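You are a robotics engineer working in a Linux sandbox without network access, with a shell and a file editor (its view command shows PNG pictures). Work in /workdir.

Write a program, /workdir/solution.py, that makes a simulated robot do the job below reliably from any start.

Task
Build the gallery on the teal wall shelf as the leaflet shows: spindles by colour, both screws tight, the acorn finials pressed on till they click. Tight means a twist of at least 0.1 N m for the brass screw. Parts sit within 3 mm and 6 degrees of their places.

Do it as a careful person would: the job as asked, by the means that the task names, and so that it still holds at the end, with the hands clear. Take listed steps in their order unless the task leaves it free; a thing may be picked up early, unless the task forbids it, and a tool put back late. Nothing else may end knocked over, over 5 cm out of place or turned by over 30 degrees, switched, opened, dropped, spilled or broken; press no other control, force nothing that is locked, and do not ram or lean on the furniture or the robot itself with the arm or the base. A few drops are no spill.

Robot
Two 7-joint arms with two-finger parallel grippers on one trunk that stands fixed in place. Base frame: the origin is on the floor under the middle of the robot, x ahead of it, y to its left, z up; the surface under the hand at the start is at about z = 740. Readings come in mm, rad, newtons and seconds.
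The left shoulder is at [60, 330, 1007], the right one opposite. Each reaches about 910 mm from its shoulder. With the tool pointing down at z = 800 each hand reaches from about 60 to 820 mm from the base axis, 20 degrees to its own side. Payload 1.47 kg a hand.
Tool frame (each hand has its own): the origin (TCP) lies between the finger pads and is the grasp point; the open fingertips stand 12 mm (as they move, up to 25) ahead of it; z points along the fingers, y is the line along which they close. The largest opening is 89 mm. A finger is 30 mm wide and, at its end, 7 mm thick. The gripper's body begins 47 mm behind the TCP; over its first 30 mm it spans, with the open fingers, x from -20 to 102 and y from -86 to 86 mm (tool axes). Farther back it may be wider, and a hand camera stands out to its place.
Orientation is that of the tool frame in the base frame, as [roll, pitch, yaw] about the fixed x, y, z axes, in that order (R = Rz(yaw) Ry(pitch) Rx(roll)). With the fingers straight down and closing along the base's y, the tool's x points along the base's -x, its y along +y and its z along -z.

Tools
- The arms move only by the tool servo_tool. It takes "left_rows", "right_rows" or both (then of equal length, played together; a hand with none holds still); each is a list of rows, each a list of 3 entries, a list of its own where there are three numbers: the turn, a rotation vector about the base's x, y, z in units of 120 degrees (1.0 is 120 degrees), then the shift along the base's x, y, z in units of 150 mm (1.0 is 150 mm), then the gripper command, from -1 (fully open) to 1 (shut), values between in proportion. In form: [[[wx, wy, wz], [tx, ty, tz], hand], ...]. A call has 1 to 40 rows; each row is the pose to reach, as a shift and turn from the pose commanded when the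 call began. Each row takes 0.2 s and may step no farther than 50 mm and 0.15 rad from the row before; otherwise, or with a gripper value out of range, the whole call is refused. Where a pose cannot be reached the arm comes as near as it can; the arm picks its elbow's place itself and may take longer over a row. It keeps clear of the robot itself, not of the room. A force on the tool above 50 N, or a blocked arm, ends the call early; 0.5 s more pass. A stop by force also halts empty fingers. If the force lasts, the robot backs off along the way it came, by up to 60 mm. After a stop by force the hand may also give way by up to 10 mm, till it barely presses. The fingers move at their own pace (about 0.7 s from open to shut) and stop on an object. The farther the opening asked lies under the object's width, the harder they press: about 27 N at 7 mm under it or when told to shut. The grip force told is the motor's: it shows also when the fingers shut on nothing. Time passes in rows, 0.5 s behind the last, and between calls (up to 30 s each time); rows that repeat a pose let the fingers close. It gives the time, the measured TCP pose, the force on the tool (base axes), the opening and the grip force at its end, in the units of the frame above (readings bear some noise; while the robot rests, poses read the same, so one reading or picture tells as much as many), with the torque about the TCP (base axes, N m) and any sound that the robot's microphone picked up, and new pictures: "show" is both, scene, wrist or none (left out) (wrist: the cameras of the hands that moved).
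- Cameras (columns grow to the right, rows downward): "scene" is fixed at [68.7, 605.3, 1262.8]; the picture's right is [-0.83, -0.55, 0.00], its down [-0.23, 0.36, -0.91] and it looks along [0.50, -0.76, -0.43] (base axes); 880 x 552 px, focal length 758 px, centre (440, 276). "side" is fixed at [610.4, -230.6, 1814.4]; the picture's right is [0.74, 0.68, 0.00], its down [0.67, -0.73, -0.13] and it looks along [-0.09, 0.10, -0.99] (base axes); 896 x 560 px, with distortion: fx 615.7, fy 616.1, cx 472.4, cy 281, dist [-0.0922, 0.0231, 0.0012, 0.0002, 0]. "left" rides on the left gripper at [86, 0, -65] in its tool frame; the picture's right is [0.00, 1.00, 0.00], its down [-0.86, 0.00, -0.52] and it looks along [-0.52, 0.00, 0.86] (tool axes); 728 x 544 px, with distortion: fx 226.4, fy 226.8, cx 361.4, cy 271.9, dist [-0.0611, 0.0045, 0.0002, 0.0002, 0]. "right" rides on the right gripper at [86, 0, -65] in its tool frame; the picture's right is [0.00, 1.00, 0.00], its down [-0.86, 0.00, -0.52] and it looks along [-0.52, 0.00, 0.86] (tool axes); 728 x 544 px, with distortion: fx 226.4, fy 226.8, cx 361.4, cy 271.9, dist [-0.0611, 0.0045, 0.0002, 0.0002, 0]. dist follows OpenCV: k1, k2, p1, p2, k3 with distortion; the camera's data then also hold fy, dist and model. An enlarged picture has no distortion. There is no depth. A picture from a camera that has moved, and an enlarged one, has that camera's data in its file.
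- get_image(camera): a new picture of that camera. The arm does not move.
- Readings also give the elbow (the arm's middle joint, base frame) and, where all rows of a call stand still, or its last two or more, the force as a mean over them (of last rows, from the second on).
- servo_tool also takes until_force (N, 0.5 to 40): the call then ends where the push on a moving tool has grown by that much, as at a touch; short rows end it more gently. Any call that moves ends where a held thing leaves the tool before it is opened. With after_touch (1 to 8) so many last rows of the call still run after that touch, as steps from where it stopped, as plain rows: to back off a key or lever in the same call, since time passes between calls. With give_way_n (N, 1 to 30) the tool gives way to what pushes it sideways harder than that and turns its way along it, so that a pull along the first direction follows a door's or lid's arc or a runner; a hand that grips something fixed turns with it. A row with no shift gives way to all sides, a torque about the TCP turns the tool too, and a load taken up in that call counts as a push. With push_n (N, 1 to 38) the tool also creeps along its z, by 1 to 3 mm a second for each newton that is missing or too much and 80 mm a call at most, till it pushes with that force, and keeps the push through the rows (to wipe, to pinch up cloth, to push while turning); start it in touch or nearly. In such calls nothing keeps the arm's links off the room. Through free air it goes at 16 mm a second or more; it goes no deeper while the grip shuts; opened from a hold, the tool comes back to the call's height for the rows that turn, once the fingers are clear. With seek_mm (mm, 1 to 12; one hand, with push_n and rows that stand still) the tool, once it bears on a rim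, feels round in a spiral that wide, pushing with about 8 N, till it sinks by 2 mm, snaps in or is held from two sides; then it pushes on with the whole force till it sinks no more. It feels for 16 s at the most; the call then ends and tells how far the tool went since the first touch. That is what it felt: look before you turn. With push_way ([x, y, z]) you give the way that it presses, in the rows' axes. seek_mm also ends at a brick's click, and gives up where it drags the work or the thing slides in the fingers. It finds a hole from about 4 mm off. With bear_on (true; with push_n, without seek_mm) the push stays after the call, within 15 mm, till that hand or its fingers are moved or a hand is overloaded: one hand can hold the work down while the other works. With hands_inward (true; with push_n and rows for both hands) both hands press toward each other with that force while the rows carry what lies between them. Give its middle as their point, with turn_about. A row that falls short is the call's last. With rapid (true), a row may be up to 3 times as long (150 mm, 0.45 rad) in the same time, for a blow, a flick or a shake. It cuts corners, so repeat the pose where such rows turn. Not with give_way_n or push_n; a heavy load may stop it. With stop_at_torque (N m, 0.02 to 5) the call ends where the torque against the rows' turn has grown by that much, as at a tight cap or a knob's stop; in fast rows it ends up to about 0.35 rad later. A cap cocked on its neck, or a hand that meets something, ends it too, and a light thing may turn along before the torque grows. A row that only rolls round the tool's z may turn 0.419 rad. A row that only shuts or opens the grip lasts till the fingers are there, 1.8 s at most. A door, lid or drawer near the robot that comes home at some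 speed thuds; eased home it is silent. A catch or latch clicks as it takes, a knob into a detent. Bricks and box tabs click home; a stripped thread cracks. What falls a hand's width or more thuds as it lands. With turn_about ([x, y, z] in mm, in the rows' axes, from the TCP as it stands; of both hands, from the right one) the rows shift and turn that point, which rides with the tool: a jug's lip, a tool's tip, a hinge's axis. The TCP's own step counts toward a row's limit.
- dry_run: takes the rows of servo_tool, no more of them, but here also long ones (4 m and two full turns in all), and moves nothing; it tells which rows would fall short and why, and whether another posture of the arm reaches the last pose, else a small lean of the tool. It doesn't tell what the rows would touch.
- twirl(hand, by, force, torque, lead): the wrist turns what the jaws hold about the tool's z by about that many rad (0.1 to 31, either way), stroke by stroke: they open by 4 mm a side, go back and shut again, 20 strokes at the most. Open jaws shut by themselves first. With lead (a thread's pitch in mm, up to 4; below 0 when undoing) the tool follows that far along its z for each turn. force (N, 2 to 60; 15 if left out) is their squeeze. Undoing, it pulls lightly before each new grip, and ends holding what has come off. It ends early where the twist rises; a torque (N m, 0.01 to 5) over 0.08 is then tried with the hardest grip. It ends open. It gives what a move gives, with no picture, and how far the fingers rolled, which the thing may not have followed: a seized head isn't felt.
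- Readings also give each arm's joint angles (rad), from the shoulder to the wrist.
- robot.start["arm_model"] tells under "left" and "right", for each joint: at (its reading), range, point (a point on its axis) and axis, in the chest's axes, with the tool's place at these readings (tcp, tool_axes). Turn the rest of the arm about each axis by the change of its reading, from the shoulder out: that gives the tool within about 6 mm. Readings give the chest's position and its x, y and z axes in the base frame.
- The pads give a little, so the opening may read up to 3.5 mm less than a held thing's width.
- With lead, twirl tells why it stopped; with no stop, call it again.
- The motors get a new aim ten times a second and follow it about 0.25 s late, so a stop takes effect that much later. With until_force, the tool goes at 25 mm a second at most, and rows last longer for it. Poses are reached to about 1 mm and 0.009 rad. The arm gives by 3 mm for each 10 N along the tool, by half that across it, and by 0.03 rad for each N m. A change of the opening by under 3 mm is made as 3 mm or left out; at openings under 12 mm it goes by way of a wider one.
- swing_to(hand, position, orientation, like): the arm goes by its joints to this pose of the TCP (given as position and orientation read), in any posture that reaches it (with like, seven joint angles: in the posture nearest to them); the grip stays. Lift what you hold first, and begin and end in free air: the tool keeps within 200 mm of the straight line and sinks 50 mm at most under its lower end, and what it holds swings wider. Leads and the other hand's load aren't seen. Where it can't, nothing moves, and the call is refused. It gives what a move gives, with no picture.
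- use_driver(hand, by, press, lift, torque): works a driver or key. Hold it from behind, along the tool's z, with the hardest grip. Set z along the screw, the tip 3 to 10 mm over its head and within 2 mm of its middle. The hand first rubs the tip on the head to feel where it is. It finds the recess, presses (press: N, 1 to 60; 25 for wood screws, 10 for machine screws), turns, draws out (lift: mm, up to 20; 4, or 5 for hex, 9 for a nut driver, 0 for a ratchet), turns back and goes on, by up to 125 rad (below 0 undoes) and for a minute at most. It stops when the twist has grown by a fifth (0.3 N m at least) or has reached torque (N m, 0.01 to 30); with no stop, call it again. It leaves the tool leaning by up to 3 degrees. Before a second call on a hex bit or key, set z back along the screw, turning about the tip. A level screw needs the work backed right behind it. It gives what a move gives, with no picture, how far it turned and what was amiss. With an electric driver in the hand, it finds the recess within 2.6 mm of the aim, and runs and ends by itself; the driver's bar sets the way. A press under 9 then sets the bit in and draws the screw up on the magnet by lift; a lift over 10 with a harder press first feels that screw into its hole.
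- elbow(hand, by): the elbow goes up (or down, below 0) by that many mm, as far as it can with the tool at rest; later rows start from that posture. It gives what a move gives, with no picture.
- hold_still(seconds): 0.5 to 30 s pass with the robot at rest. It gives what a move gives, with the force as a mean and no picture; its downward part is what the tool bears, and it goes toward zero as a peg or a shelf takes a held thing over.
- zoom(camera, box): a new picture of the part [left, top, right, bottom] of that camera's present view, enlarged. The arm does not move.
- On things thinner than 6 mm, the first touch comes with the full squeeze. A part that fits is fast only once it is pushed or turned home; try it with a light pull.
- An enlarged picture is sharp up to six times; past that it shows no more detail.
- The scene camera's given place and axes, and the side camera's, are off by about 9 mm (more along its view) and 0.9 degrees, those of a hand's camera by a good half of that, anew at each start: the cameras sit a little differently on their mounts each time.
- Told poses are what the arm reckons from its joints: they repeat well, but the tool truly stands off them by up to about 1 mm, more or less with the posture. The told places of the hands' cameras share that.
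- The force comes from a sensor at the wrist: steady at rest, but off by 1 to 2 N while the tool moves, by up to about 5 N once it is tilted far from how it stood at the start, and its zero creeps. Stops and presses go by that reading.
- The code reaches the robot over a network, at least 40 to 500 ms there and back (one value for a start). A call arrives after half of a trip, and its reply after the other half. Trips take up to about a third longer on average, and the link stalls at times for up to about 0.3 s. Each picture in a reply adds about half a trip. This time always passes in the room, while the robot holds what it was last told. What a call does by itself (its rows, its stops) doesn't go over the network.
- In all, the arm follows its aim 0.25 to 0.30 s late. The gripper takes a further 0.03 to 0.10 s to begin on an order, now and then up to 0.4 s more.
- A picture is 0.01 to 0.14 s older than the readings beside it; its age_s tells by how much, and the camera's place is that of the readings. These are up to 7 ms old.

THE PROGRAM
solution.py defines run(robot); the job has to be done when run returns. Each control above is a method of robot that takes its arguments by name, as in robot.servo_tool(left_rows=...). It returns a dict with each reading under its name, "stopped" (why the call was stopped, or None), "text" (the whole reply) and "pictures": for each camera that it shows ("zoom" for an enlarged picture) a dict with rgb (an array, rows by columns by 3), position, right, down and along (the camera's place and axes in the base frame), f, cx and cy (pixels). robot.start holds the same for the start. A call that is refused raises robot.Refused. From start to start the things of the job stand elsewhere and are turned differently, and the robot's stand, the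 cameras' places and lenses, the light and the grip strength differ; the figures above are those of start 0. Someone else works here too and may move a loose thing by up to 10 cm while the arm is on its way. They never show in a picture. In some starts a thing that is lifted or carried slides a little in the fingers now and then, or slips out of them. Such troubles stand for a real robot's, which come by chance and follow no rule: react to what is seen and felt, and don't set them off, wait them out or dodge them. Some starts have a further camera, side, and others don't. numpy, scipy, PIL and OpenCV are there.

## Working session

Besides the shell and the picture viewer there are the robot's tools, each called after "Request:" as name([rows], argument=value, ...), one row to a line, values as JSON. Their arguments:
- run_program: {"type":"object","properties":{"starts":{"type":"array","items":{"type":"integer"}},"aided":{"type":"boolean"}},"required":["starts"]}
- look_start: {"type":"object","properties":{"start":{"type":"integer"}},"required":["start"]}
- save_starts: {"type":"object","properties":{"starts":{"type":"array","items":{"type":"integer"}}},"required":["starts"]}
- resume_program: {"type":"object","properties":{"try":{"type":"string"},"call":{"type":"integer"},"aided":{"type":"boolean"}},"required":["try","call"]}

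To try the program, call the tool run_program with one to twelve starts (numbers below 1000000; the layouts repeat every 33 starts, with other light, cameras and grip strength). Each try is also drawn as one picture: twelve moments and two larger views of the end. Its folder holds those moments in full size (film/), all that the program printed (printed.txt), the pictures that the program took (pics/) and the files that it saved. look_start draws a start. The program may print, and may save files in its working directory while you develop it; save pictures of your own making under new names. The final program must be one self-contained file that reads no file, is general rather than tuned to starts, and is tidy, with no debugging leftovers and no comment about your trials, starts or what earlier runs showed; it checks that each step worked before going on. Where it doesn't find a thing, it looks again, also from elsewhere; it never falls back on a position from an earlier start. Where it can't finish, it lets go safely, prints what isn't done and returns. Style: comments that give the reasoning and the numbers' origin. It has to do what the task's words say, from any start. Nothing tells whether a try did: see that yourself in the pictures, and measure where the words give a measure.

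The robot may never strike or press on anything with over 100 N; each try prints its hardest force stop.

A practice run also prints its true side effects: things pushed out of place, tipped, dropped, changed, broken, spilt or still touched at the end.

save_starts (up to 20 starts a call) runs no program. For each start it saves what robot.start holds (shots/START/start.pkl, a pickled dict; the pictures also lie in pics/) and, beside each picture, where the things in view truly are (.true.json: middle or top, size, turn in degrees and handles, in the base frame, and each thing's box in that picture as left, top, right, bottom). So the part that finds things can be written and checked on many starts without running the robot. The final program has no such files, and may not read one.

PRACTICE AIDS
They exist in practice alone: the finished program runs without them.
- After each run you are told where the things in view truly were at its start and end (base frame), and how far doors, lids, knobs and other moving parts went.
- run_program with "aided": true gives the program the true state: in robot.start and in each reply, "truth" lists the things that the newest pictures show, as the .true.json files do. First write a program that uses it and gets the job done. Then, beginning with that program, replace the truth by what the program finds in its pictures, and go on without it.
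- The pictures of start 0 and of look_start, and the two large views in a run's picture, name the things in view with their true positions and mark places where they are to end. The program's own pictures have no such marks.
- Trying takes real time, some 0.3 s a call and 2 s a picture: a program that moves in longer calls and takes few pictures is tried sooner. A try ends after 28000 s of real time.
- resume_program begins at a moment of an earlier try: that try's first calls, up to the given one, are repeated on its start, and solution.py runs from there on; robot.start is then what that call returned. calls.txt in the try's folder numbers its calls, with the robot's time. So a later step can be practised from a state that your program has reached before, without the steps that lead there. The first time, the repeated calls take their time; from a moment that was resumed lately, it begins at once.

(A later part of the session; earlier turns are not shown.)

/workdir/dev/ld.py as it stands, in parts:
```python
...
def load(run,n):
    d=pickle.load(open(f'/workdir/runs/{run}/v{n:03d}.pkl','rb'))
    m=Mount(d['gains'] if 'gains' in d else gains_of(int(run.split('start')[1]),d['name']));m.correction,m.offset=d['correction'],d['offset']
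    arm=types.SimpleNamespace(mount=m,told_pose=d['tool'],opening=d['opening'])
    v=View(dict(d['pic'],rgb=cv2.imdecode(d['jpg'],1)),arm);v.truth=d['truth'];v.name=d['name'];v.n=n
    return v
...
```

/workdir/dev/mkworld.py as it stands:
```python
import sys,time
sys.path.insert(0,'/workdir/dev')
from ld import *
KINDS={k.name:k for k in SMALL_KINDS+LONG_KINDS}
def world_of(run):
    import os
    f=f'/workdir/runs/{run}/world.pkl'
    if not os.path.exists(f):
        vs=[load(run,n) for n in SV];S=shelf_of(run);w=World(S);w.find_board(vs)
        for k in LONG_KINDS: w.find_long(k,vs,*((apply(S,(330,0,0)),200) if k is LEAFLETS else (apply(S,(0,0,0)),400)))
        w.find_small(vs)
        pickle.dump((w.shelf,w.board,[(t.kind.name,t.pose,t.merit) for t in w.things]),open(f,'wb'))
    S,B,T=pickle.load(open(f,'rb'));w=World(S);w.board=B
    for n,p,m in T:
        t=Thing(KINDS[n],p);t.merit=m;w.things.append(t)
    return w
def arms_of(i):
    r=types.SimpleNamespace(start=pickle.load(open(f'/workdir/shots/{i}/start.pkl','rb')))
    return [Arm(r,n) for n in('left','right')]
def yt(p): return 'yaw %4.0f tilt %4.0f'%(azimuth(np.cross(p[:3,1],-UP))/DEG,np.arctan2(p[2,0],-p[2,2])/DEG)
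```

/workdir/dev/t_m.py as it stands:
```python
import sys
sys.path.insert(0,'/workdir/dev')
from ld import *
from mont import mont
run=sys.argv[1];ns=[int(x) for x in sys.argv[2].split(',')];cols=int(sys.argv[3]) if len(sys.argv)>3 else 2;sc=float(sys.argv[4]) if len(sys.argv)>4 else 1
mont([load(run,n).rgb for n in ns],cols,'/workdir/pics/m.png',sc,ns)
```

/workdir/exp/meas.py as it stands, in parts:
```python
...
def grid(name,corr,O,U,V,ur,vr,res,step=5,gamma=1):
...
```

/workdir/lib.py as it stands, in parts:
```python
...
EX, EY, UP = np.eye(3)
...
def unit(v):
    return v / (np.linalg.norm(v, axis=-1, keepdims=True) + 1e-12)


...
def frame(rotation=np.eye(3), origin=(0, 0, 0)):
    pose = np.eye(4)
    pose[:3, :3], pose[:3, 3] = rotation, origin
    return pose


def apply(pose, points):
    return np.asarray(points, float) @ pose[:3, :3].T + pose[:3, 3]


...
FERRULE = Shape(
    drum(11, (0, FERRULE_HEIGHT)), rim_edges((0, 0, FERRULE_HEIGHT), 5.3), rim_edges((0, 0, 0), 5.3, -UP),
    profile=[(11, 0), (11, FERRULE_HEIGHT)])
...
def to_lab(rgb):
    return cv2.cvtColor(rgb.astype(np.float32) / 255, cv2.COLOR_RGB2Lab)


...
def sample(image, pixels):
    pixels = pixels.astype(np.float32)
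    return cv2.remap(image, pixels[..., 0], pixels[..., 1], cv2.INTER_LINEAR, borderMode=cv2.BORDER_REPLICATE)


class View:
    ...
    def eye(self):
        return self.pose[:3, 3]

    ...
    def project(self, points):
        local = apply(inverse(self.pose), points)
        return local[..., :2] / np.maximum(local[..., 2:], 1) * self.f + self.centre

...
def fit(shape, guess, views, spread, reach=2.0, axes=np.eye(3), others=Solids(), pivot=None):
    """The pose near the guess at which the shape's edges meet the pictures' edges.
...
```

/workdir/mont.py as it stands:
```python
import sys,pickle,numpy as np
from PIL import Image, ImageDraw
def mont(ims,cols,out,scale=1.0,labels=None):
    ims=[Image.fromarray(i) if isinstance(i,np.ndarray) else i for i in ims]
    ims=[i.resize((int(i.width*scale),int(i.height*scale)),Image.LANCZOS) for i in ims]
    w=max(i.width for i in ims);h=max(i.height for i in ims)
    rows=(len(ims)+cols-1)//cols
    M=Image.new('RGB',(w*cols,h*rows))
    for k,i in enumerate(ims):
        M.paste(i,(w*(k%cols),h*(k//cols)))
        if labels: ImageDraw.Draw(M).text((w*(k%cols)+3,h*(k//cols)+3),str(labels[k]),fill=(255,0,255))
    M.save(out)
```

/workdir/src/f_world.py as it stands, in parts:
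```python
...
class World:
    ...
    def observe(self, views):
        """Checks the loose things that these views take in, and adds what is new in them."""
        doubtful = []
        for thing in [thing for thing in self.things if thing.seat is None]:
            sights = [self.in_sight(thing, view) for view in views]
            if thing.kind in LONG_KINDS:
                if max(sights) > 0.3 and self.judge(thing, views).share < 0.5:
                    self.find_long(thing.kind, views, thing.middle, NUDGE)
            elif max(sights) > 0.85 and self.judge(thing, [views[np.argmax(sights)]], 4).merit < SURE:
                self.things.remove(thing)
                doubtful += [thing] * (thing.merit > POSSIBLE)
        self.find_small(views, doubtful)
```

```bash
cd /workdir; sed -i 's/doubtful += \[thing\] \* (thing.merit > POSSIBLE)/doubtful += [thing] if thing.merit > POSSIBLE else []/' src/f_world.py; sed -n '/CHECKPOINT/,$p' runs/010_start14/log.txt | cut -c1-230 | sed 's/ q \[[^]]*\]//' | head -150
```

```text
[ 55   92.2] CHECKPOINT 55 0 cpu 41
[ 56  125.7]    l swing_to   p [604.5 251.8 902.9] yaw 75 tilt 19 w 88.3 0.0 F [-0.5 -0.8  0. ] T [ 0.11 -0.07 -0.02]  
[ 57  125.7] view 21 left f 443
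[ 58  125.7] view 22 left f 1004
[ 58  125.7] inspect post [621.   309.61 791.87] [ 0. -0.  1.] [  0.99 108.14   0.69] moved [-0.24  0.28  0.1 ]
[ 58  125.7] plan left Hold 0.3 [621.07 309.55 826.76] yaw 140 tilt 0 34 -> [610.15  56.93 754.31] yaw -90 tilt 0
[ 59  130.6]    l servo_tool 1  p [604.7 250.3 901.8] yaw 75 tilt 19 w 34.5 0.0 F [-0.4 -0.9 -0.1] T [ 0.13 -0.06 -0.01]  
[ 60  132.4]    l swing_to   p [620.8 310.  874.2] yaw 140 tilt 0 w 34.5 0.1 F [0.3 0.2 0. ] T [-0.02  0.05 -0.01]  
[ 61  132.4] view 23 left f 880
[ 61  132.4] approach [621.41 309.65 791.24] [-0.01 -0.    1.  ] (np.float64(0.9684709928881959), np.float64(181.28805805688987)) 1.0017285793978545
[ 62  135.5]    l servo_tool 6 {'until_force': 4} p [621.4 309.5 826.6] yaw 140 tilt 0 w 34.5 0.1 F [-0.2  0.3  0. ] T [-0.04 -0.04  0.  ]  
[ 63  136.8]    l servo_tool 1  p [621.5 309.5 826.8] yaw 140 tilt 0 w 22.1 27.8 F [-0.1  0.4  0.1] T [-0.05 -0.02  0.  ]  
[ 64  138.2]    l servo_tool 4  p [620.9 309.4 866.6] yaw 140 tilt 0 w 22.1 27.5 F [-0.1  0.1 -0.5] T [-0.01  0.   -0.01]  
[ 65  139.5]    l servo_tool 1  p [622.  309.4 891.9] yaw 140 tilt 0 w 22.1 28.2 F [ 0.4 -0.2  0. ] T [ 0.03  0.06 -0.01]  
[ 66  144.4]    l swing_to   p [610.2  56.7 891.9] yaw -90 tilt 0 w 22.1 28.1 F [-0.2  0.2 -0.3] T [-0.03 -0.03  0.  ]  
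[ 67  145.3]    l servo_tool 1  p [609.9  57.3 868.3] yaw -90 tilt 0 w 22.1 28.1 F [0.2 0.3 0.1] T [-0.05  0.01  0.  ]  
[ 68  145.3] view 24 left f 785
[ 68  145.3] held [0.92 0.75 0.56 0.49] [ 0.47  1.14 -0.39] [-0.47 -0.11  1.06]
[ 68  145.3] seat (np.float64(1.0), np.float64(142.53018197533797)) [ 0.31 -0.44  0.18] [-0.13 -0.14 -0.01]
[ 69  147.2]    l servo_tool 3  p [611.5  57.1 851.2] yaw -89 tilt 0 w 22.1 28.2 F [-0.1 -0.1 -0.4] T [0.02 0.   0.  ]  
[ 70  147.2] view 25 left f 828
[ 70  147.2] held [0.89 0.64 0.59 0.57] [ 0.11 -0.64 -0.79] [ 0.24 -0.01 -0.81]
[ 70  147.2] seat (np.float64(1.0), np.float64(117.83497174214178)) [ 0.33 -0.4   0.03] [-0.32  0.2  -0.61]
[ 71  148.7]    l servo_tool 1  p [610.9  57.2 848.5] yaw -90 tilt 1 w 22.1 28.0 F [ 0.2 -0.1 -0.1] T [ 0.01  0.03 -0.01]  
[ 71  148.7] residual [ 0.24 -0.35  0.24]
[ 72  151.0]    l servo_tool 7 {'until_force': 5} p [610.5  57.7 832. ] yaw -90 tilt 1 w 22.1 28.1 F [ 0.1 -0.1  0.3] T [0.01 0.   0.  ] stopped in row 7 (left hand): the force on the 
[ 72  151.0] INSERTED post [-0.34 -0.13  0.75] [ 0.1 -0.1  0.3]
[ 73  152.1]    l servo_tool 1  p [610.5  57.7 831.9] yaw -90 tilt 1 w 29.9 0.1 F [0.1 0.1 0.1] T [-0.02  0.01  0.  ]  
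[ 74  153.5]    l servo_tool 4  p [610.2  57.4 879.6] yaw -90 tilt 1 w 29.9 0.1 F [ 0.1  0.3 -0.1] T [-0.03  0.02 -0.01]  
[ 75  153.5] view 26 left f 1103
[ 75  153.5] CHECKPOINT 75 1 cpu 45
[ 76  155.8]    l swing_to   p [550.  440.1 982.4] yaw -15 tilt 1 w 29.9 0.1 F [-0.1  0.   0. ] T [0. 0. 0.]  
[ 77  158.2]    l swing_to   p [ 291.3  620.  1026.9] yaw 60 tilt 0 w 29.9 0.0 F [ 0.3 -0.1  0. ] T [ 0.02  0.05 -0.01]  
[ 78  159.8]    r swing_to   p [ 577.1 -490.2  998.6] yaw -38 tilt 9 w 88.8 0.1 F [0.  0.3 0.1] T [-0.03  0.01  0.  ]  
[ 79  162.2]    r swing_to   p [ 710.8 -109.7  911. ] yaw -15 tilt 19 w 88.8 0.0 F [-0.1  0.2  0.1] T [-0.03 -0.01  0.  ]  
[ 80  162.2] view 27 right f 443
[ 81  162.2] view 28 right f 1003
[ 81  162.2] inspect post [ 767.43 -125.01  782.89] [-0. -0.  1.] [  1.   107.89   0.43] moved [ 0.09 -0.29  0.13]
[ 81  162.2] plan right Hold 0.8 [ 765.82 -124.42  818.3 ] yaw -24 tilt 15 34 -> [ 610.02 -213.07  754.31] yaw -0 tilt 15
[ 82  166.7]    r servo_tool 1  p [ 710.9 -109.5  911.3] yaw -15 tilt 19 w 34.5 0.1 F [0.  0.2 0. ] T [-0.02  0.    0.  ]  
[ 83  168.2]    r servo_tool 3  p [ 765.4 -124.4  866.7] yaw -24 tilt 15 w 34.5 0.1 F [-0.5 -0.1 -0.2] T [ 0.01 -0.06  0.01]  
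[ 84  168.2] view 29 right f 837
[ 84  168.2] approach [ 767.29 -125.04  783.03] [ 0. -0.  1.] (np.float64(0.976088868272642), np.float64(190.0154151210277)) 0.36119405078512845
[ 85  171.4]    r servo_tool 7 {'until_force': 4} p [ 765.8 -125.   817.3] yaw -24 tilt 15 w 34.5 0.1 F [-0.1 -0.3  0.1] T [ 0.05 -0.01  0.03]  
[ 86  172.5]    r servo_tool 1  p [ 766.  -124.8  817.8] yaw -23 tilt 15 w 22.1 27.3 F [-0.2  0.1  0.2] T [ 0.   -0.02  0.  ]  
[ 87  174.0]    r servo_tool 4  p [ 765.6 -124.7  858.7] yaw -23 tilt 15 w 22.1 27.6 F [-0.2  0.  -0.3] T [ 0.   -0.03  0.  ]  
[ 88  175.2]    r servo_tool 2  p [ 765.1 -123.9  908.2] yaw -23 tilt 15 w 22.1 27.7 F [ 0.  -0.1 -0.4] T [0.01 0.   0.01]  
[ 89  177.3]    r swing_to   p [ 608.8 -213.7  908.4] yaw -0 tilt 15 w 22.1 28.0 F [-0.1  0.2 -0.3] T [-0.02 -0.01  0.  ]  
[ 90  178.4]    r servo_tool 2  p [ 609.  -213.   866.6] yaw 0 tilt 15 w 22.1 27.7 F [-0.1 -0.1 -0.1] T [ 0.02 -0.03  0.01]  
[ 91  178.4] view 30 right f 788
[ 91  178.4] held [0.87 0.85 0.53 0.55] [-0.54  0.82  0.87] [-0.06 -0.2   0.26]
[ 91  178.4] seat (np.float64(0.9870819339816863), np.float64(219.15541813113046)) [ 0.39 -0.14  0.1 ] [0.15 0.65 0.85]
[ 92  180.3]    r servo_tool 3  p [ 608.6 -213.   851.5] yaw 0 tilt 15 w 22.1 27.7 F [-0.3  0.1 -0.4] T [-0.01 -0.04  0.  ]  
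[ 93  180.3] view 31 right f 817
[ 93  180.3] held [0.87 0.76 0.52 0.42] [ 0.21 -0.26 -0.09] [0.02 0.03 0.09]
[ 93  180.3] seat (np.float64(1.0), np.float64(168.2414069357177)) [ 0.27  0.06 -0.03] [0.09 0.22 1.31]
[ 94  181.8]    r servo_tool 1  p [ 608.9 -212.8  849.1] yaw 0 tilt 15 w 22.1 27.7 F [-0.1  0.1 -0.1] T [-0.02 -0.01  0.  ]  
[ 94  181.8] residual [ 0.14 -0.15 -0.32]
[ 95  184.2]    r servo_tool 7 {'until_force': 5} p [ 609.1 -212.8  831.8] yaw 0 tilt 15 w 22.1 28.4 F [-0.1  0.2  0.5] T [-0.01  0.    0.  ] stopped in row 7 (right hand): the force o
[ 95  184.2] INSERTED post [ 0.03 -0.17 -0.62] [-0.1  0.2  0.5]
[ 96  185.3]    r servo_tool 1  p [ 609.  -212.9  831.7] yaw 0 tilt 15 w 29.9 0.1 F [-0.1  0.1  0. ] T [-0.01 -0.02  0.  ]  
[ 97  186.8]    r servo_tool 4  p [ 608.6 -212.5  882. ] yaw 1 tilt 15 w 29.9 0.1 F [ 0.1 -0.1  0. ] T [0.02 0.02 0.01]  
[ 98  186.8] view 32 right f 1081
[ 98  186.8] CHECKPOINT 98 2 cpu 48
[ 99  193.9]    r servo_tool 1  p [ 608.4 -212.7  900. ] yaw 0 tilt 15 w 29.9 0.0 F [-0.2  0.1 -0.4] T [-0.01 -0.04  0.  ]  
[100  197.1]    r swing_to   p [ 505.4 -475.5  900.4] yaw -135 tilt 19 w 29.9 0.0 F [-0.4  0.4 -0.1] T [-0.05 -0.04  0.02]  
[101  197.9]    r servo_tool 1  p [ 505.7 -475.7  875.9] yaw -135 tilt 19 w 29.9 0.1 F [-0.3  0.3  0.1] T [-0.04 -0.03  0.02]  
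[102  197.9] view 33 right f 444
[103  197.9] view 34 right f 1336
[103  197.9] inspect ferrule [ 463.33 -516.96  747.26] [-0. -0.  1.] [  1.   103.56   0.95] moved [-0.39 -0.36 -0.05]
[103  197.9] plan right Hold 1.7 [ 463.33 -516.97  769.71] yaw 76 tilt 0 34 -> [ 610.04 -166.07  766.31] yaw -90 tilt 0
[104  205.3]    r servo_tool 1  p [ 505.6 -475.4  875.5] yaw -135 tilt 19 w 34.0 0.0 F [-0.3  0.2  0. ] T [-0.03 -0.03  0.02]  
[105  210.9]    r swing_to   p [ 463.2 -516.5  793.2] yaw 76 tilt -0 w 34.0 0.1 F [-0.4  0.1 -0.2] T [-0.02 -0.05  0.01]  
[106  210.9] view 35 right f 1317
[106  210.9] approach [ 463.38 -516.7   746.79] [-0.01 -0.05  1.  ] (np.float64(0.8409528057005574), np.float64(136.25373984245573)) 0.7600563368468299
[107  213.1]    r servo_tool 3 {'until_force': 4} p [ 463.6 -516.6  769.4] yaw 76 tilt -0 w 34.0 0.1 F [-0.5  0.1 -0.2] T [-0.02 -0.07  0.01]  
[108  214.4]    r servo_tool 1  p [ 463.8 -516.6  769.8] yaw 76 tilt -0 w 22.1 28.3 F [-0.5  0.   0.4] T [ 0.01 -0.07  0.01]  
[109  215.9]    r servo_tool 4  p [ 463.1 -516.5  810.1] yaw 76 tilt -0 w 22.1 27.9 F [-0.3  0.  -0.3] T [ 0.01 -0.03  0.01]  
[110  217.8]    r servo_tool 3  p [ 463.5 -516.9  889.3] yaw 76 tilt -0 w 22.1 28.0 F [-0.3 -0.1 -0.4] T [ 0.01 -0.04  0.  ]  
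[111  222.7]    r swing_to   p [ 609.6 -167.1  889.9] yaw -90 tilt -3 w 22.1 27.7 F [-0.1 -0.2 -0.3] T [ 0.03 -0.02  0.  ]  
[112  224.1]    r servo_tool 3  p [ 609.6 -167.3  818.6] yaw -90 tilt -3 w 22.1 27.8 F [-0.4  0.  -0.3] T [ 0.   -0.05  0.  ]  
[113  224.1] view 36 right f 1162
[113  224.1] held [0.3  0.5  0.37 0.2 ] [-4.34  0.65  7.16] [-0.03 -0.05 -0.08]
[113  224.1] seat (0.0, 0.0) [-0.  0. -0.] [0. 0. 0.]
[114  225.8]    r servo_tool 2  p [ 610.6 -172.   810.3] yaw -90 tilt -3 w 22.1 27.5 F [-0.6  0.1  0. ] T [-0.02 -0.08  0.01]  
[115  225.8] view 37 right f 1342
[115  225.8] held [ 0.09  0.04  0.02 -0.04] [-0.87 -0.54 -0.83] [ 0.18 -3.88  0.  ]
[115  225.8] seat (0.0, 0.0) [-0.  0. -0.] [0. 0. 0.]
[116  227.4]    r servo_tool 1  p [ 610.3 -170.1  807.6] yaw -90 tilt 1 w 22.1 27.7 F [-0.1  0.3 -0.2] T [-0.03 -0.01  0.  ]  
[116  227.4] residual [ 0.32  0.29 -0.12]
[117  228.7]    r servo_tool 3 {'until_force': 5} p [ 610.2 -170.2  800.9] yaw -90 tilt 1 w 22.1 27.7 F [ 0.1  0.  -0.1] T [0.   0.01 0.01]  
[117  228.7] INSERTED ferrule [ 0.24  0.24 -1.82] [ 0.1  0.  -0.1]
[118  229.8]    r servo_tool 1  p [ 610.2 -170.2  801.2] yaw -90 tilt 1 w 29.9 0.1 F [0. 0. 0.] T [0. 0. 0.]  
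[119  230.9]    r servo_tool 2  p [ 610.1 -170.4  820. ] yaw -90 tilt 1 w 29.9 0.1 F [ 0.   0.3 -0.3] T [-0.05  0.    0.  ]  
[120  230.9] view 38 right f 738
[120  230.9] CHECKPOINT 120 3 cpu 62
[121  237.1]    r servo_tool 3  p [ 609.8 -170.1  900.5] yaw -90 tilt 1 w 29.9 0.0 F [-0.5 -0.1 -0.2] T [ 0.01 -0.07  0.01]  
[122  242.3]    r swing_to   p [ 423.1 -339.7  899.4] yaw 90 tilt 19 w 29.9 0.1 F [-0.4  0.1  0. ] T [-0.01 -0.06 -0.02]  
[123  243.2]    r servo_tool 1  p [ 422.3 -339.6  884.6] yaw 90 tilt 19 w 29.9 0.1 F [0.  0.2 0.2] T [-0.05 -0.01  0.01]  
[124  243.2] view 39 right f 443
[125  243.2] view 40 right f 1337
[125  243.2] inspect ferrule [ 423.22 -280.88  756.28] [0. 0. 1.] [  1.   103.47   0.74] moved [-0.17  0.05 -0.03]
[125  243.2] plan right Hold 1.7 [ 423.23 -280.88  778.72] yaw -35 tilt -0 34 -> [ 610.06 -122.07  766.31] yaw -60 tilt 0
[126  253.8]    r servo_tool 1  p [ 422.3 -339.8  884.8] yaw 90 tilt 19 w 34.0 0.1 F [-0.1  0.2  0.2] T [-0.04 -0.01  0.  ]  
[127  257.9]    r swing_to   p [ 423.8 -280.7  802.8] yaw -35 tilt 0 w 34.0 0.1 F [0.2 0.  0.1] T [0.   0.01 0.01]  
[128  257.9] view 41 right f 1323
[128  257.9] approach [ 422.96 -281.13  755.53] [ 0.01 -0.01  1.  ] (np.float64(0.9686465696853309), np.float64(106.16901835723567)) 0.8410896080673524
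[129  260.1]    r servo_tool 3 {'until_force': 4} p [ 422.3 -281.2  778.7] yaw -35 tilt 0 w 34.0 0.0 F [-0.2  0.1 -0.1] T [-0.02 -0.02  0.01]  
[130  261.2]    r servo_tool 1  p [ 422.3 -281.2  778.8] yaw -35 tilt 0 w 21.6 27.7 F [-0.2  0.1 -0.1] T [-0.02 -0.02  0.01]  
[131  262.7]    r servo_tool 4  p [ 422.5 -280.9  818.8] yaw -35 tilt 0 w 21.6 27.7 F [-0.3 -0.2 -0.6] T [ 0.03 -0.02  0.  ]  
[132  264.8]    r swing_to   p [ 609.5 -121.5  819.7] yaw -60 tilt 1 w 21.6 28.1 F [0.  0.  0.1] T [0. 0. 0.]  
[133  264.8] view 42 right f 1246
[133  264.8] held [0.89 0.32 0.25 0.3 ] [-4.34 -0.96  3.34] [-0.52  1.42 -0.19]
[133  264.8] seat (np.float64(0.9945080650060011), np.float64(67.52342200770063)) [ 0.07  0.17 -0.37] [-0.49  0.36 -1.83]
[134  266.7]    r servo_tool 3  p [ 610.5 -126.5  806.1] yaw -60 tilt -1 w 21.6 27.8 F [-0.1 -0.3  0.1] T [ 0.04 -0.01  0.  ]  
[135  266.7] view 43 right f 1337
[135  266.7] held [0.88 0.62 0.49 0.32] [ 1.03 -0.29 -1.98] [ 0.62 -1.59  0.24]
[135  266.7] seat (np.float64(1.0), np.float64(33.46305304295381)) [-0.01  0.06 -0.12] [-0.42  0.3   0.87]
[136  268.3]    r servo_tool 1  p [ 609.9 -124.4  803.1] yaw -60 tilt 1 w 21.6 27.9 F [-0.2 -0.1 -0.3] T [ 0.02 -0.02  0.  ]  
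[136  268.3] residual [0.05 0.49 0.24]
[137  269.6]    r servo_tool 3 {'until_force': 5} p [ 610.1 -124.5  798.3] yaw -60 tilt 1 w 21.6 27.8 F [0.  0.5 3.2] T [-0.04 -0.02  0.  ]  
[137  269.6] INSERTED ferrule [0.48 0.48 0.45] [0.  0.5 3.2]
[138  270.7]    r servo_tool 1  p [ 609.5 -125.3  796. ] yaw -60 tilt 1 w 30.4 0.0 F [-0.1 -0.1  0. ] T [0.01 0.   0.  ]  
[139  271.8]    r servo_tool 2  p [ 609.8 -124.8  820. ] yaw -60 tilt 1 w 30.4 0.0 F [-0.2 -0.2 -0.3] T [ 0.03 -0.02  0.  ]  
[140  271.8] view 44 right f 733
[140  271.8] CHECKPOINT 140 4 cpu 77
[141  280.2]    r swing_to   p [ 482.9 -179.8  885.3] yaw 150 tilt 19 w 30.4 0.1 F [-0.2 -0.4 -0.2] T [ 0.07 -0.02 -0.02]  
[142  280.2] view 45 right f 445
[143  280.2] view 46 right f 1336
[143  280.2] inspect ferrule [ 431.67 -149.68  756.29] [ 0. -0.  1.] [  1.   103.58   0.88] moved [-0.79  0.48 -0.02]
[143  280.2] plan right Hold 1.8 [ 431.67 -149.69  778.73] yaw 54 tilt 0 34 -> [610.08 -78.07 766.31] yaw 135 tilt 0
[144  290.7]    r servo_tool 1  p [ 482.8 -179.7  885. ] yaw 150 tilt 19 w 33.6 0.1 F [-0.1 -0.4 -0.3] T [ 0.05  0.   -0.01]  
[145  293.8]    r swing_to   p [ 431.4 -149.2  802.9] yaw 54 tilt -0 w 33.6 0.1 F [0.1 0.1 0.1] T [-0.02  0.03  0.01]  
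[146  293.8] view 47 right f 1321
[146  293.8] approach [ 431.96 -150.44  755.37] [-0.02 -0.05  1.  ] (np.float64(0.8488104113205142), np.float64(133.486502741526)) 1.4349501767974477
[147  296.0]    r servo_tool 3 {'until_force': 4} p [ 432.  -150.5  779. ] yaw 54 tilt -0 w 33.6 0.0 F [-0.1 -0.1  0. ] T [ 0.01 -0.01  0.  ]  
[148  297.1]    r servo_tool 1  p [ 431.9 -150.5  779.1] yaw 54 tilt -0 w 21.2 27.7 F [-0.1  0.   0.1] T [-0.01 -0.01  0.01]  
[149  298.6]    r servo_tool 4  p [ 431.4 -151.1  818.8] yaw 54 tilt -0 w 21.2 28.1 F [-0.1 -0.1 -0.2] T [ 0.01 -0.01  0.  ]  
[150  301.1]    r swing_to   p [608.8 -77.1 820. ] yaw 135 tilt -3 w 21.2 28.6 F [-0.3  0.2 -0.1] T [-0.03 -0.04  0.  ]  
[151  301.1] view 48 right f 1340
[151  301.1] held [0.56 0.29 0.28 0.29] [ 0.14  0.23 -0.01] [ 1.19  8.69 -0.21]
[151  301.1] seat (np.float64(0.9983169204707107), np.float64(89.16259218519062)) [ 0.17 -0.04 -0.2 ] [ 0.07 -0.08  0.17]
[152  303.0]    r servo_tool 3  p [605.7 -75.5 803.8] yaw 135 tilt -12 w 21.2 28.0 F [-0.2 -0.4 -0.4] T [ 0.05 -0.02  0.02]  
[153  303.0] view 49 right f 1337
[153  303.0] held [0.74 0.51 0.27 0.23] [-3.19  1.    1.78] [-1.94 -9.93 -0.09]
[153  303.0] seat (np.float64(0.7790866260493249), np.float64(69.31612993958646)) [-0.18  0.14 -0.1 ] [ 0.12 -0.29 -0.04]
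[154  304.7]    r servo_tool 2  p [606.  -75.9 803.8] yaw 135 tilt -1 w 21.2 28.0 F [ 0.2  0.3 -0.2] T [-0.03  0.03  0.  ]  
[154  304.7] residual [-0.57  0.45  0.18]
[155  306.0]    r servo_tool 3 {'until_force': 5} p [606.7 -75.9 799. ] yaw 135 tilt -1 w 21.2 27.8 F [-1.  -0.7  3. ] T [0.03 0.03 0.01]  
[155  306.0] INSERTED ferrule [0.08 0.63 0.37] [-1.  -0.7  3. ]
```

```bash
cd /workdir && python3 dev/t_m.py 010_start14 35,36,37,42,43,44,48,49,25 3 0.8
```

```text
(no output)
```

View /workdir/pics/m.png

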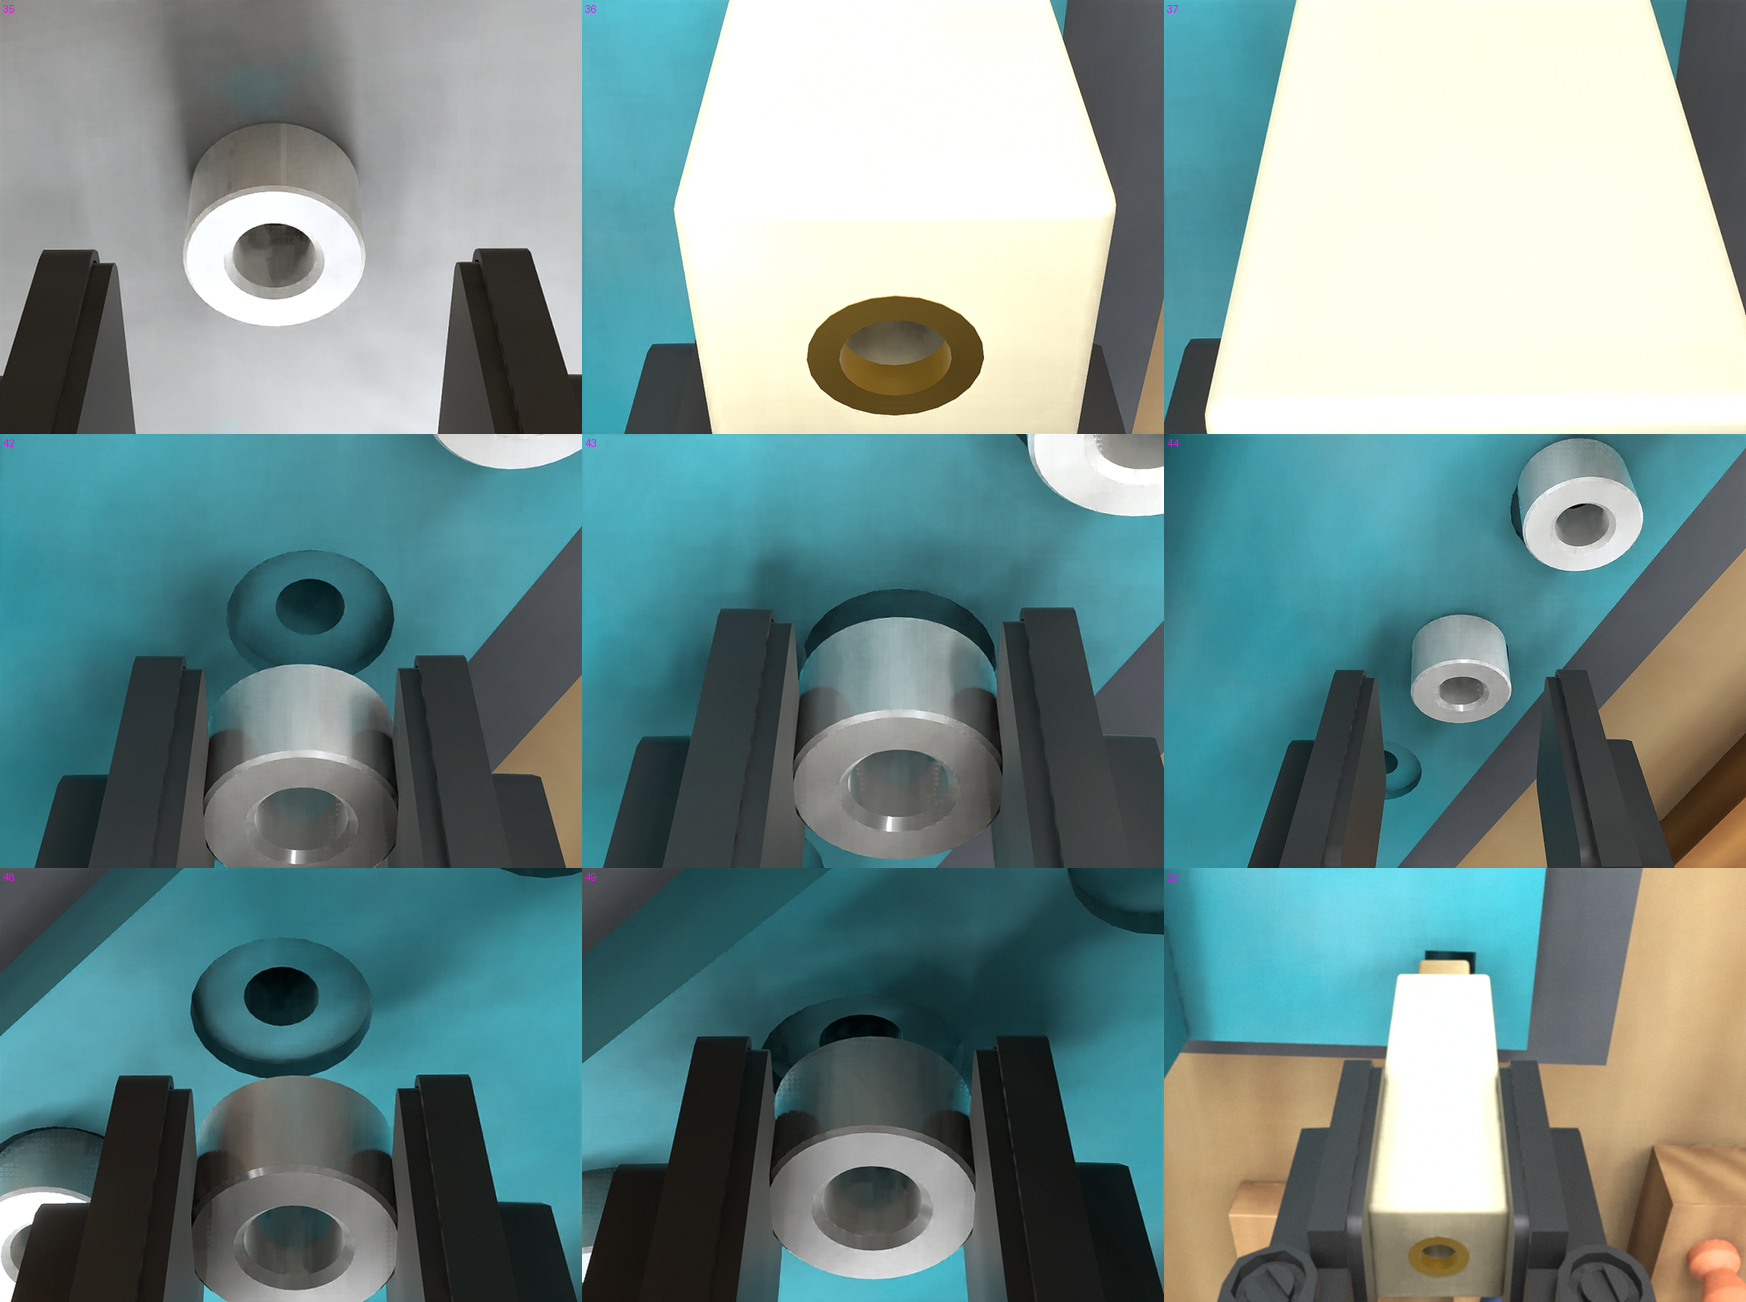

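```bash
cd /workdir/dev && cat > t_prof.py <<'EOF'
from mkworld import *
from mont import mont
import matplotlib; matplotlib.use('Agg'); import matplotlib.pyplot as plt
run='010_start14'
fig,ax=plt.subplots(2,1,figsize=(14,8))
for ns,c in (((34,35),(463.3,-516.9,740.3)),((40,41),(423.2,-280.9,749.3)),((46,47),(431.7,-149.7,749.3))):
    vs=[load(run,n) for n in ns]
    p=fit(FERRULE,frame(origin=c),vs[:1],(2,2,.01,.001,.001,.1))
    v=vs[0];r=np.arange(3,13,.02);a=np.arange(64)*np.pi/32
    P=apply(p,np.stack([np.cos(a)[:,None]*r,np.sin(a)[:,None]*r,14+0*a[:,None]*r],-1))
    L=sample(to_lab(v.rgb),v.project(P))[...,0]
    ax[0].plot(r[1:],np.abs(np.diff(L,axis=1)).mean(0));ax[1].plot(r,L.mean(0))
for x in ax: x.set_xticks(np.arange(3,13,.5));x.grid()
plt.tight_layout();plt.savefig('/workdir/pics/m.png',dpi=70)
EOF
python3 t_prof.py
```

```text
Traceback (most recent call last):
  File "/workdir/dev/t_prof.py", line 3, in <module>
    import matplotlib; matplotlib.use('Agg'); import matplotlib.pyplot as plt
    ^^^^^^^^^^^^^^^^^
ModuleNotFoundError: No module named 'matplotlib'
```

View /workdir/pics/m.png

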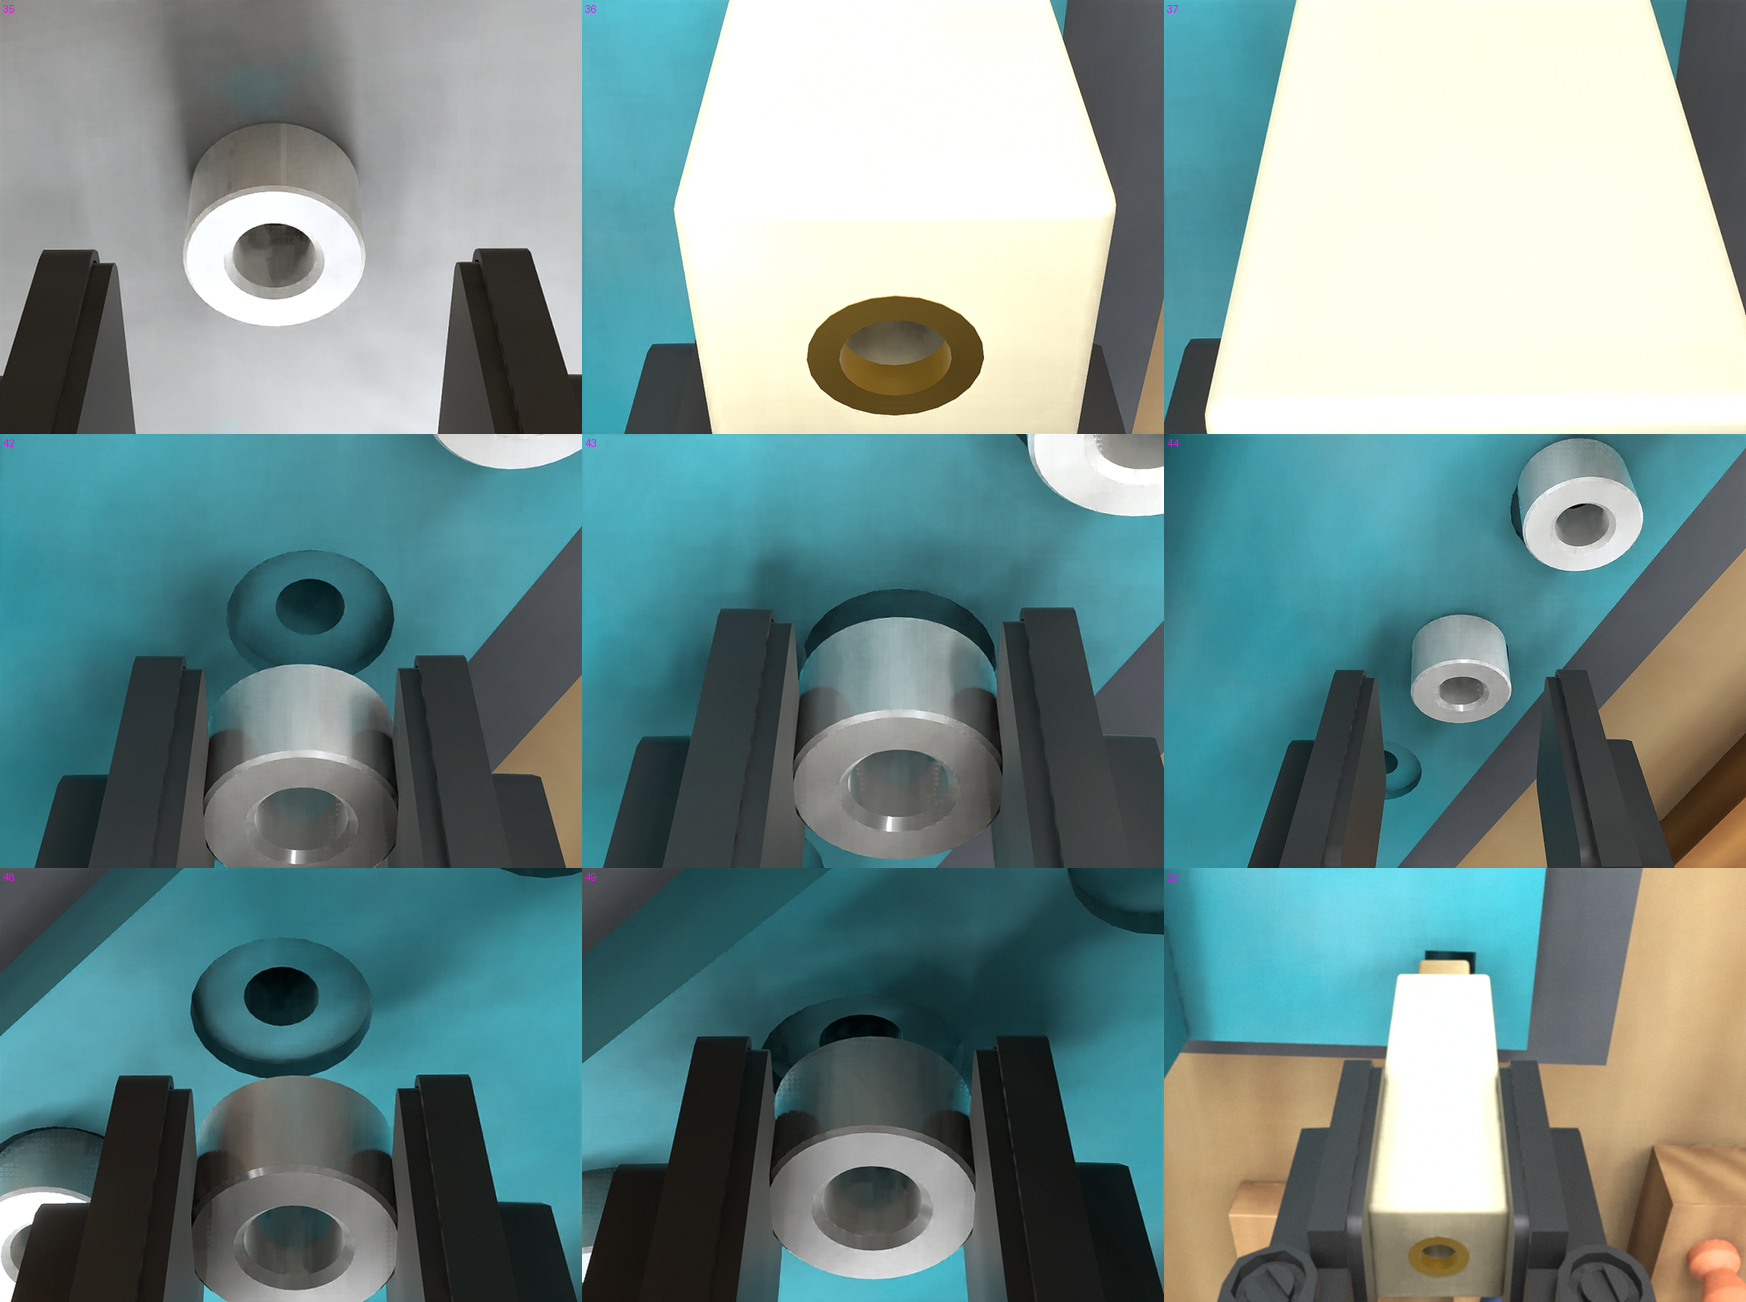

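```bash
cd /workdir/dev && cat > t_prof.py <<'EOF'
from mkworld import *
from scipy.signal import find_peaks
run='010_start14'
for ns,c in (((34,35),(463.3,-516.9,740.3)),((40,41),(423.2,-280.9,749.3)),((46,47),(431.7,-149.7,749.3))):
    vs=[load(run,n) for n in ns]
    p=fit(FERRULE,frame(origin=c),vs[:1],(2,2,.01,.001,.001,.1))
    v=vs[0];r=np.arange(3,13,.02);a=np.arange(64)*np.pi/32
    P=apply(p,np.stack([np.cos(a)[:,None]*r,np.sin(a)[:,None]*r,14+0*a[:,None]*r],-1))
    L=sample(to_lab(v.rgb),v.project(P))[...,0]
    g=np.convolve(np.abs(np.diff(L,axis=1)).mean(0),np.ones(7)/7,'same');k=find_peaks(g,prominence=g.max()*.05)[0];print(r[k]+.01,g[k])
    # oblique: along the front generator
    v=vs[1];p2=p;d=unit((v.eye-p[:3,3])*(1,1,0));s=np.arange(-30,16,.02)
    P=p[:3,3]+14*UP+s[:,None]*d;P=P[None]+np.linspace(-.5,.5,9)[:,None,None]*np.cross(d,UP)
    s=np.arange(-16,30,.02);P=(p[:3,3]+14*UP+s[:,None]*d)[None]+np.linspace(-.5,.5,9)[:,None,None]*np.cross(d,UP)
    L=sample(to_lab(v.rgb),v.project(P))[...,0].mean(0);g=np.convolve(np.abs(np.diff(L)),np.ones(7)/7,'same');k=find_peaks(g,prominence=g.max()*.06)[0];print('   obl',s[k]+.01,'eye',np.linalg.norm((v.eye-p[:3,3])[:2]),v.eye[2]-p[2,3]-14)
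EOF
python3 t_prof.py
```

```text
[ 4.99  6.03 10.53 10.99] [3.89 0.33 0.53 3.09]
   obl [-10.07  -5.65  -3.69   5.99   6.27  10.95  11.85  20.39] eye 84.52930572355916 97.30734465514809
[ 4.99  5.99 10.55 10.99] [4.35 0.41 0.57 3.55]
   obl [-12.49 -10.29  -5.85  -3.91   5.71   6.05  11.57  20.15] eye 85.1145859760267 97.79446591354838
[ 4.99  5.99 10.57 11.01] [4.13 0.74 0.85 3.8 ]
   obl [-10.33  -5.89  -3.93   5.91  10.51  11.43  19.99] eye 84.70070725477756 97.90347864286412
```

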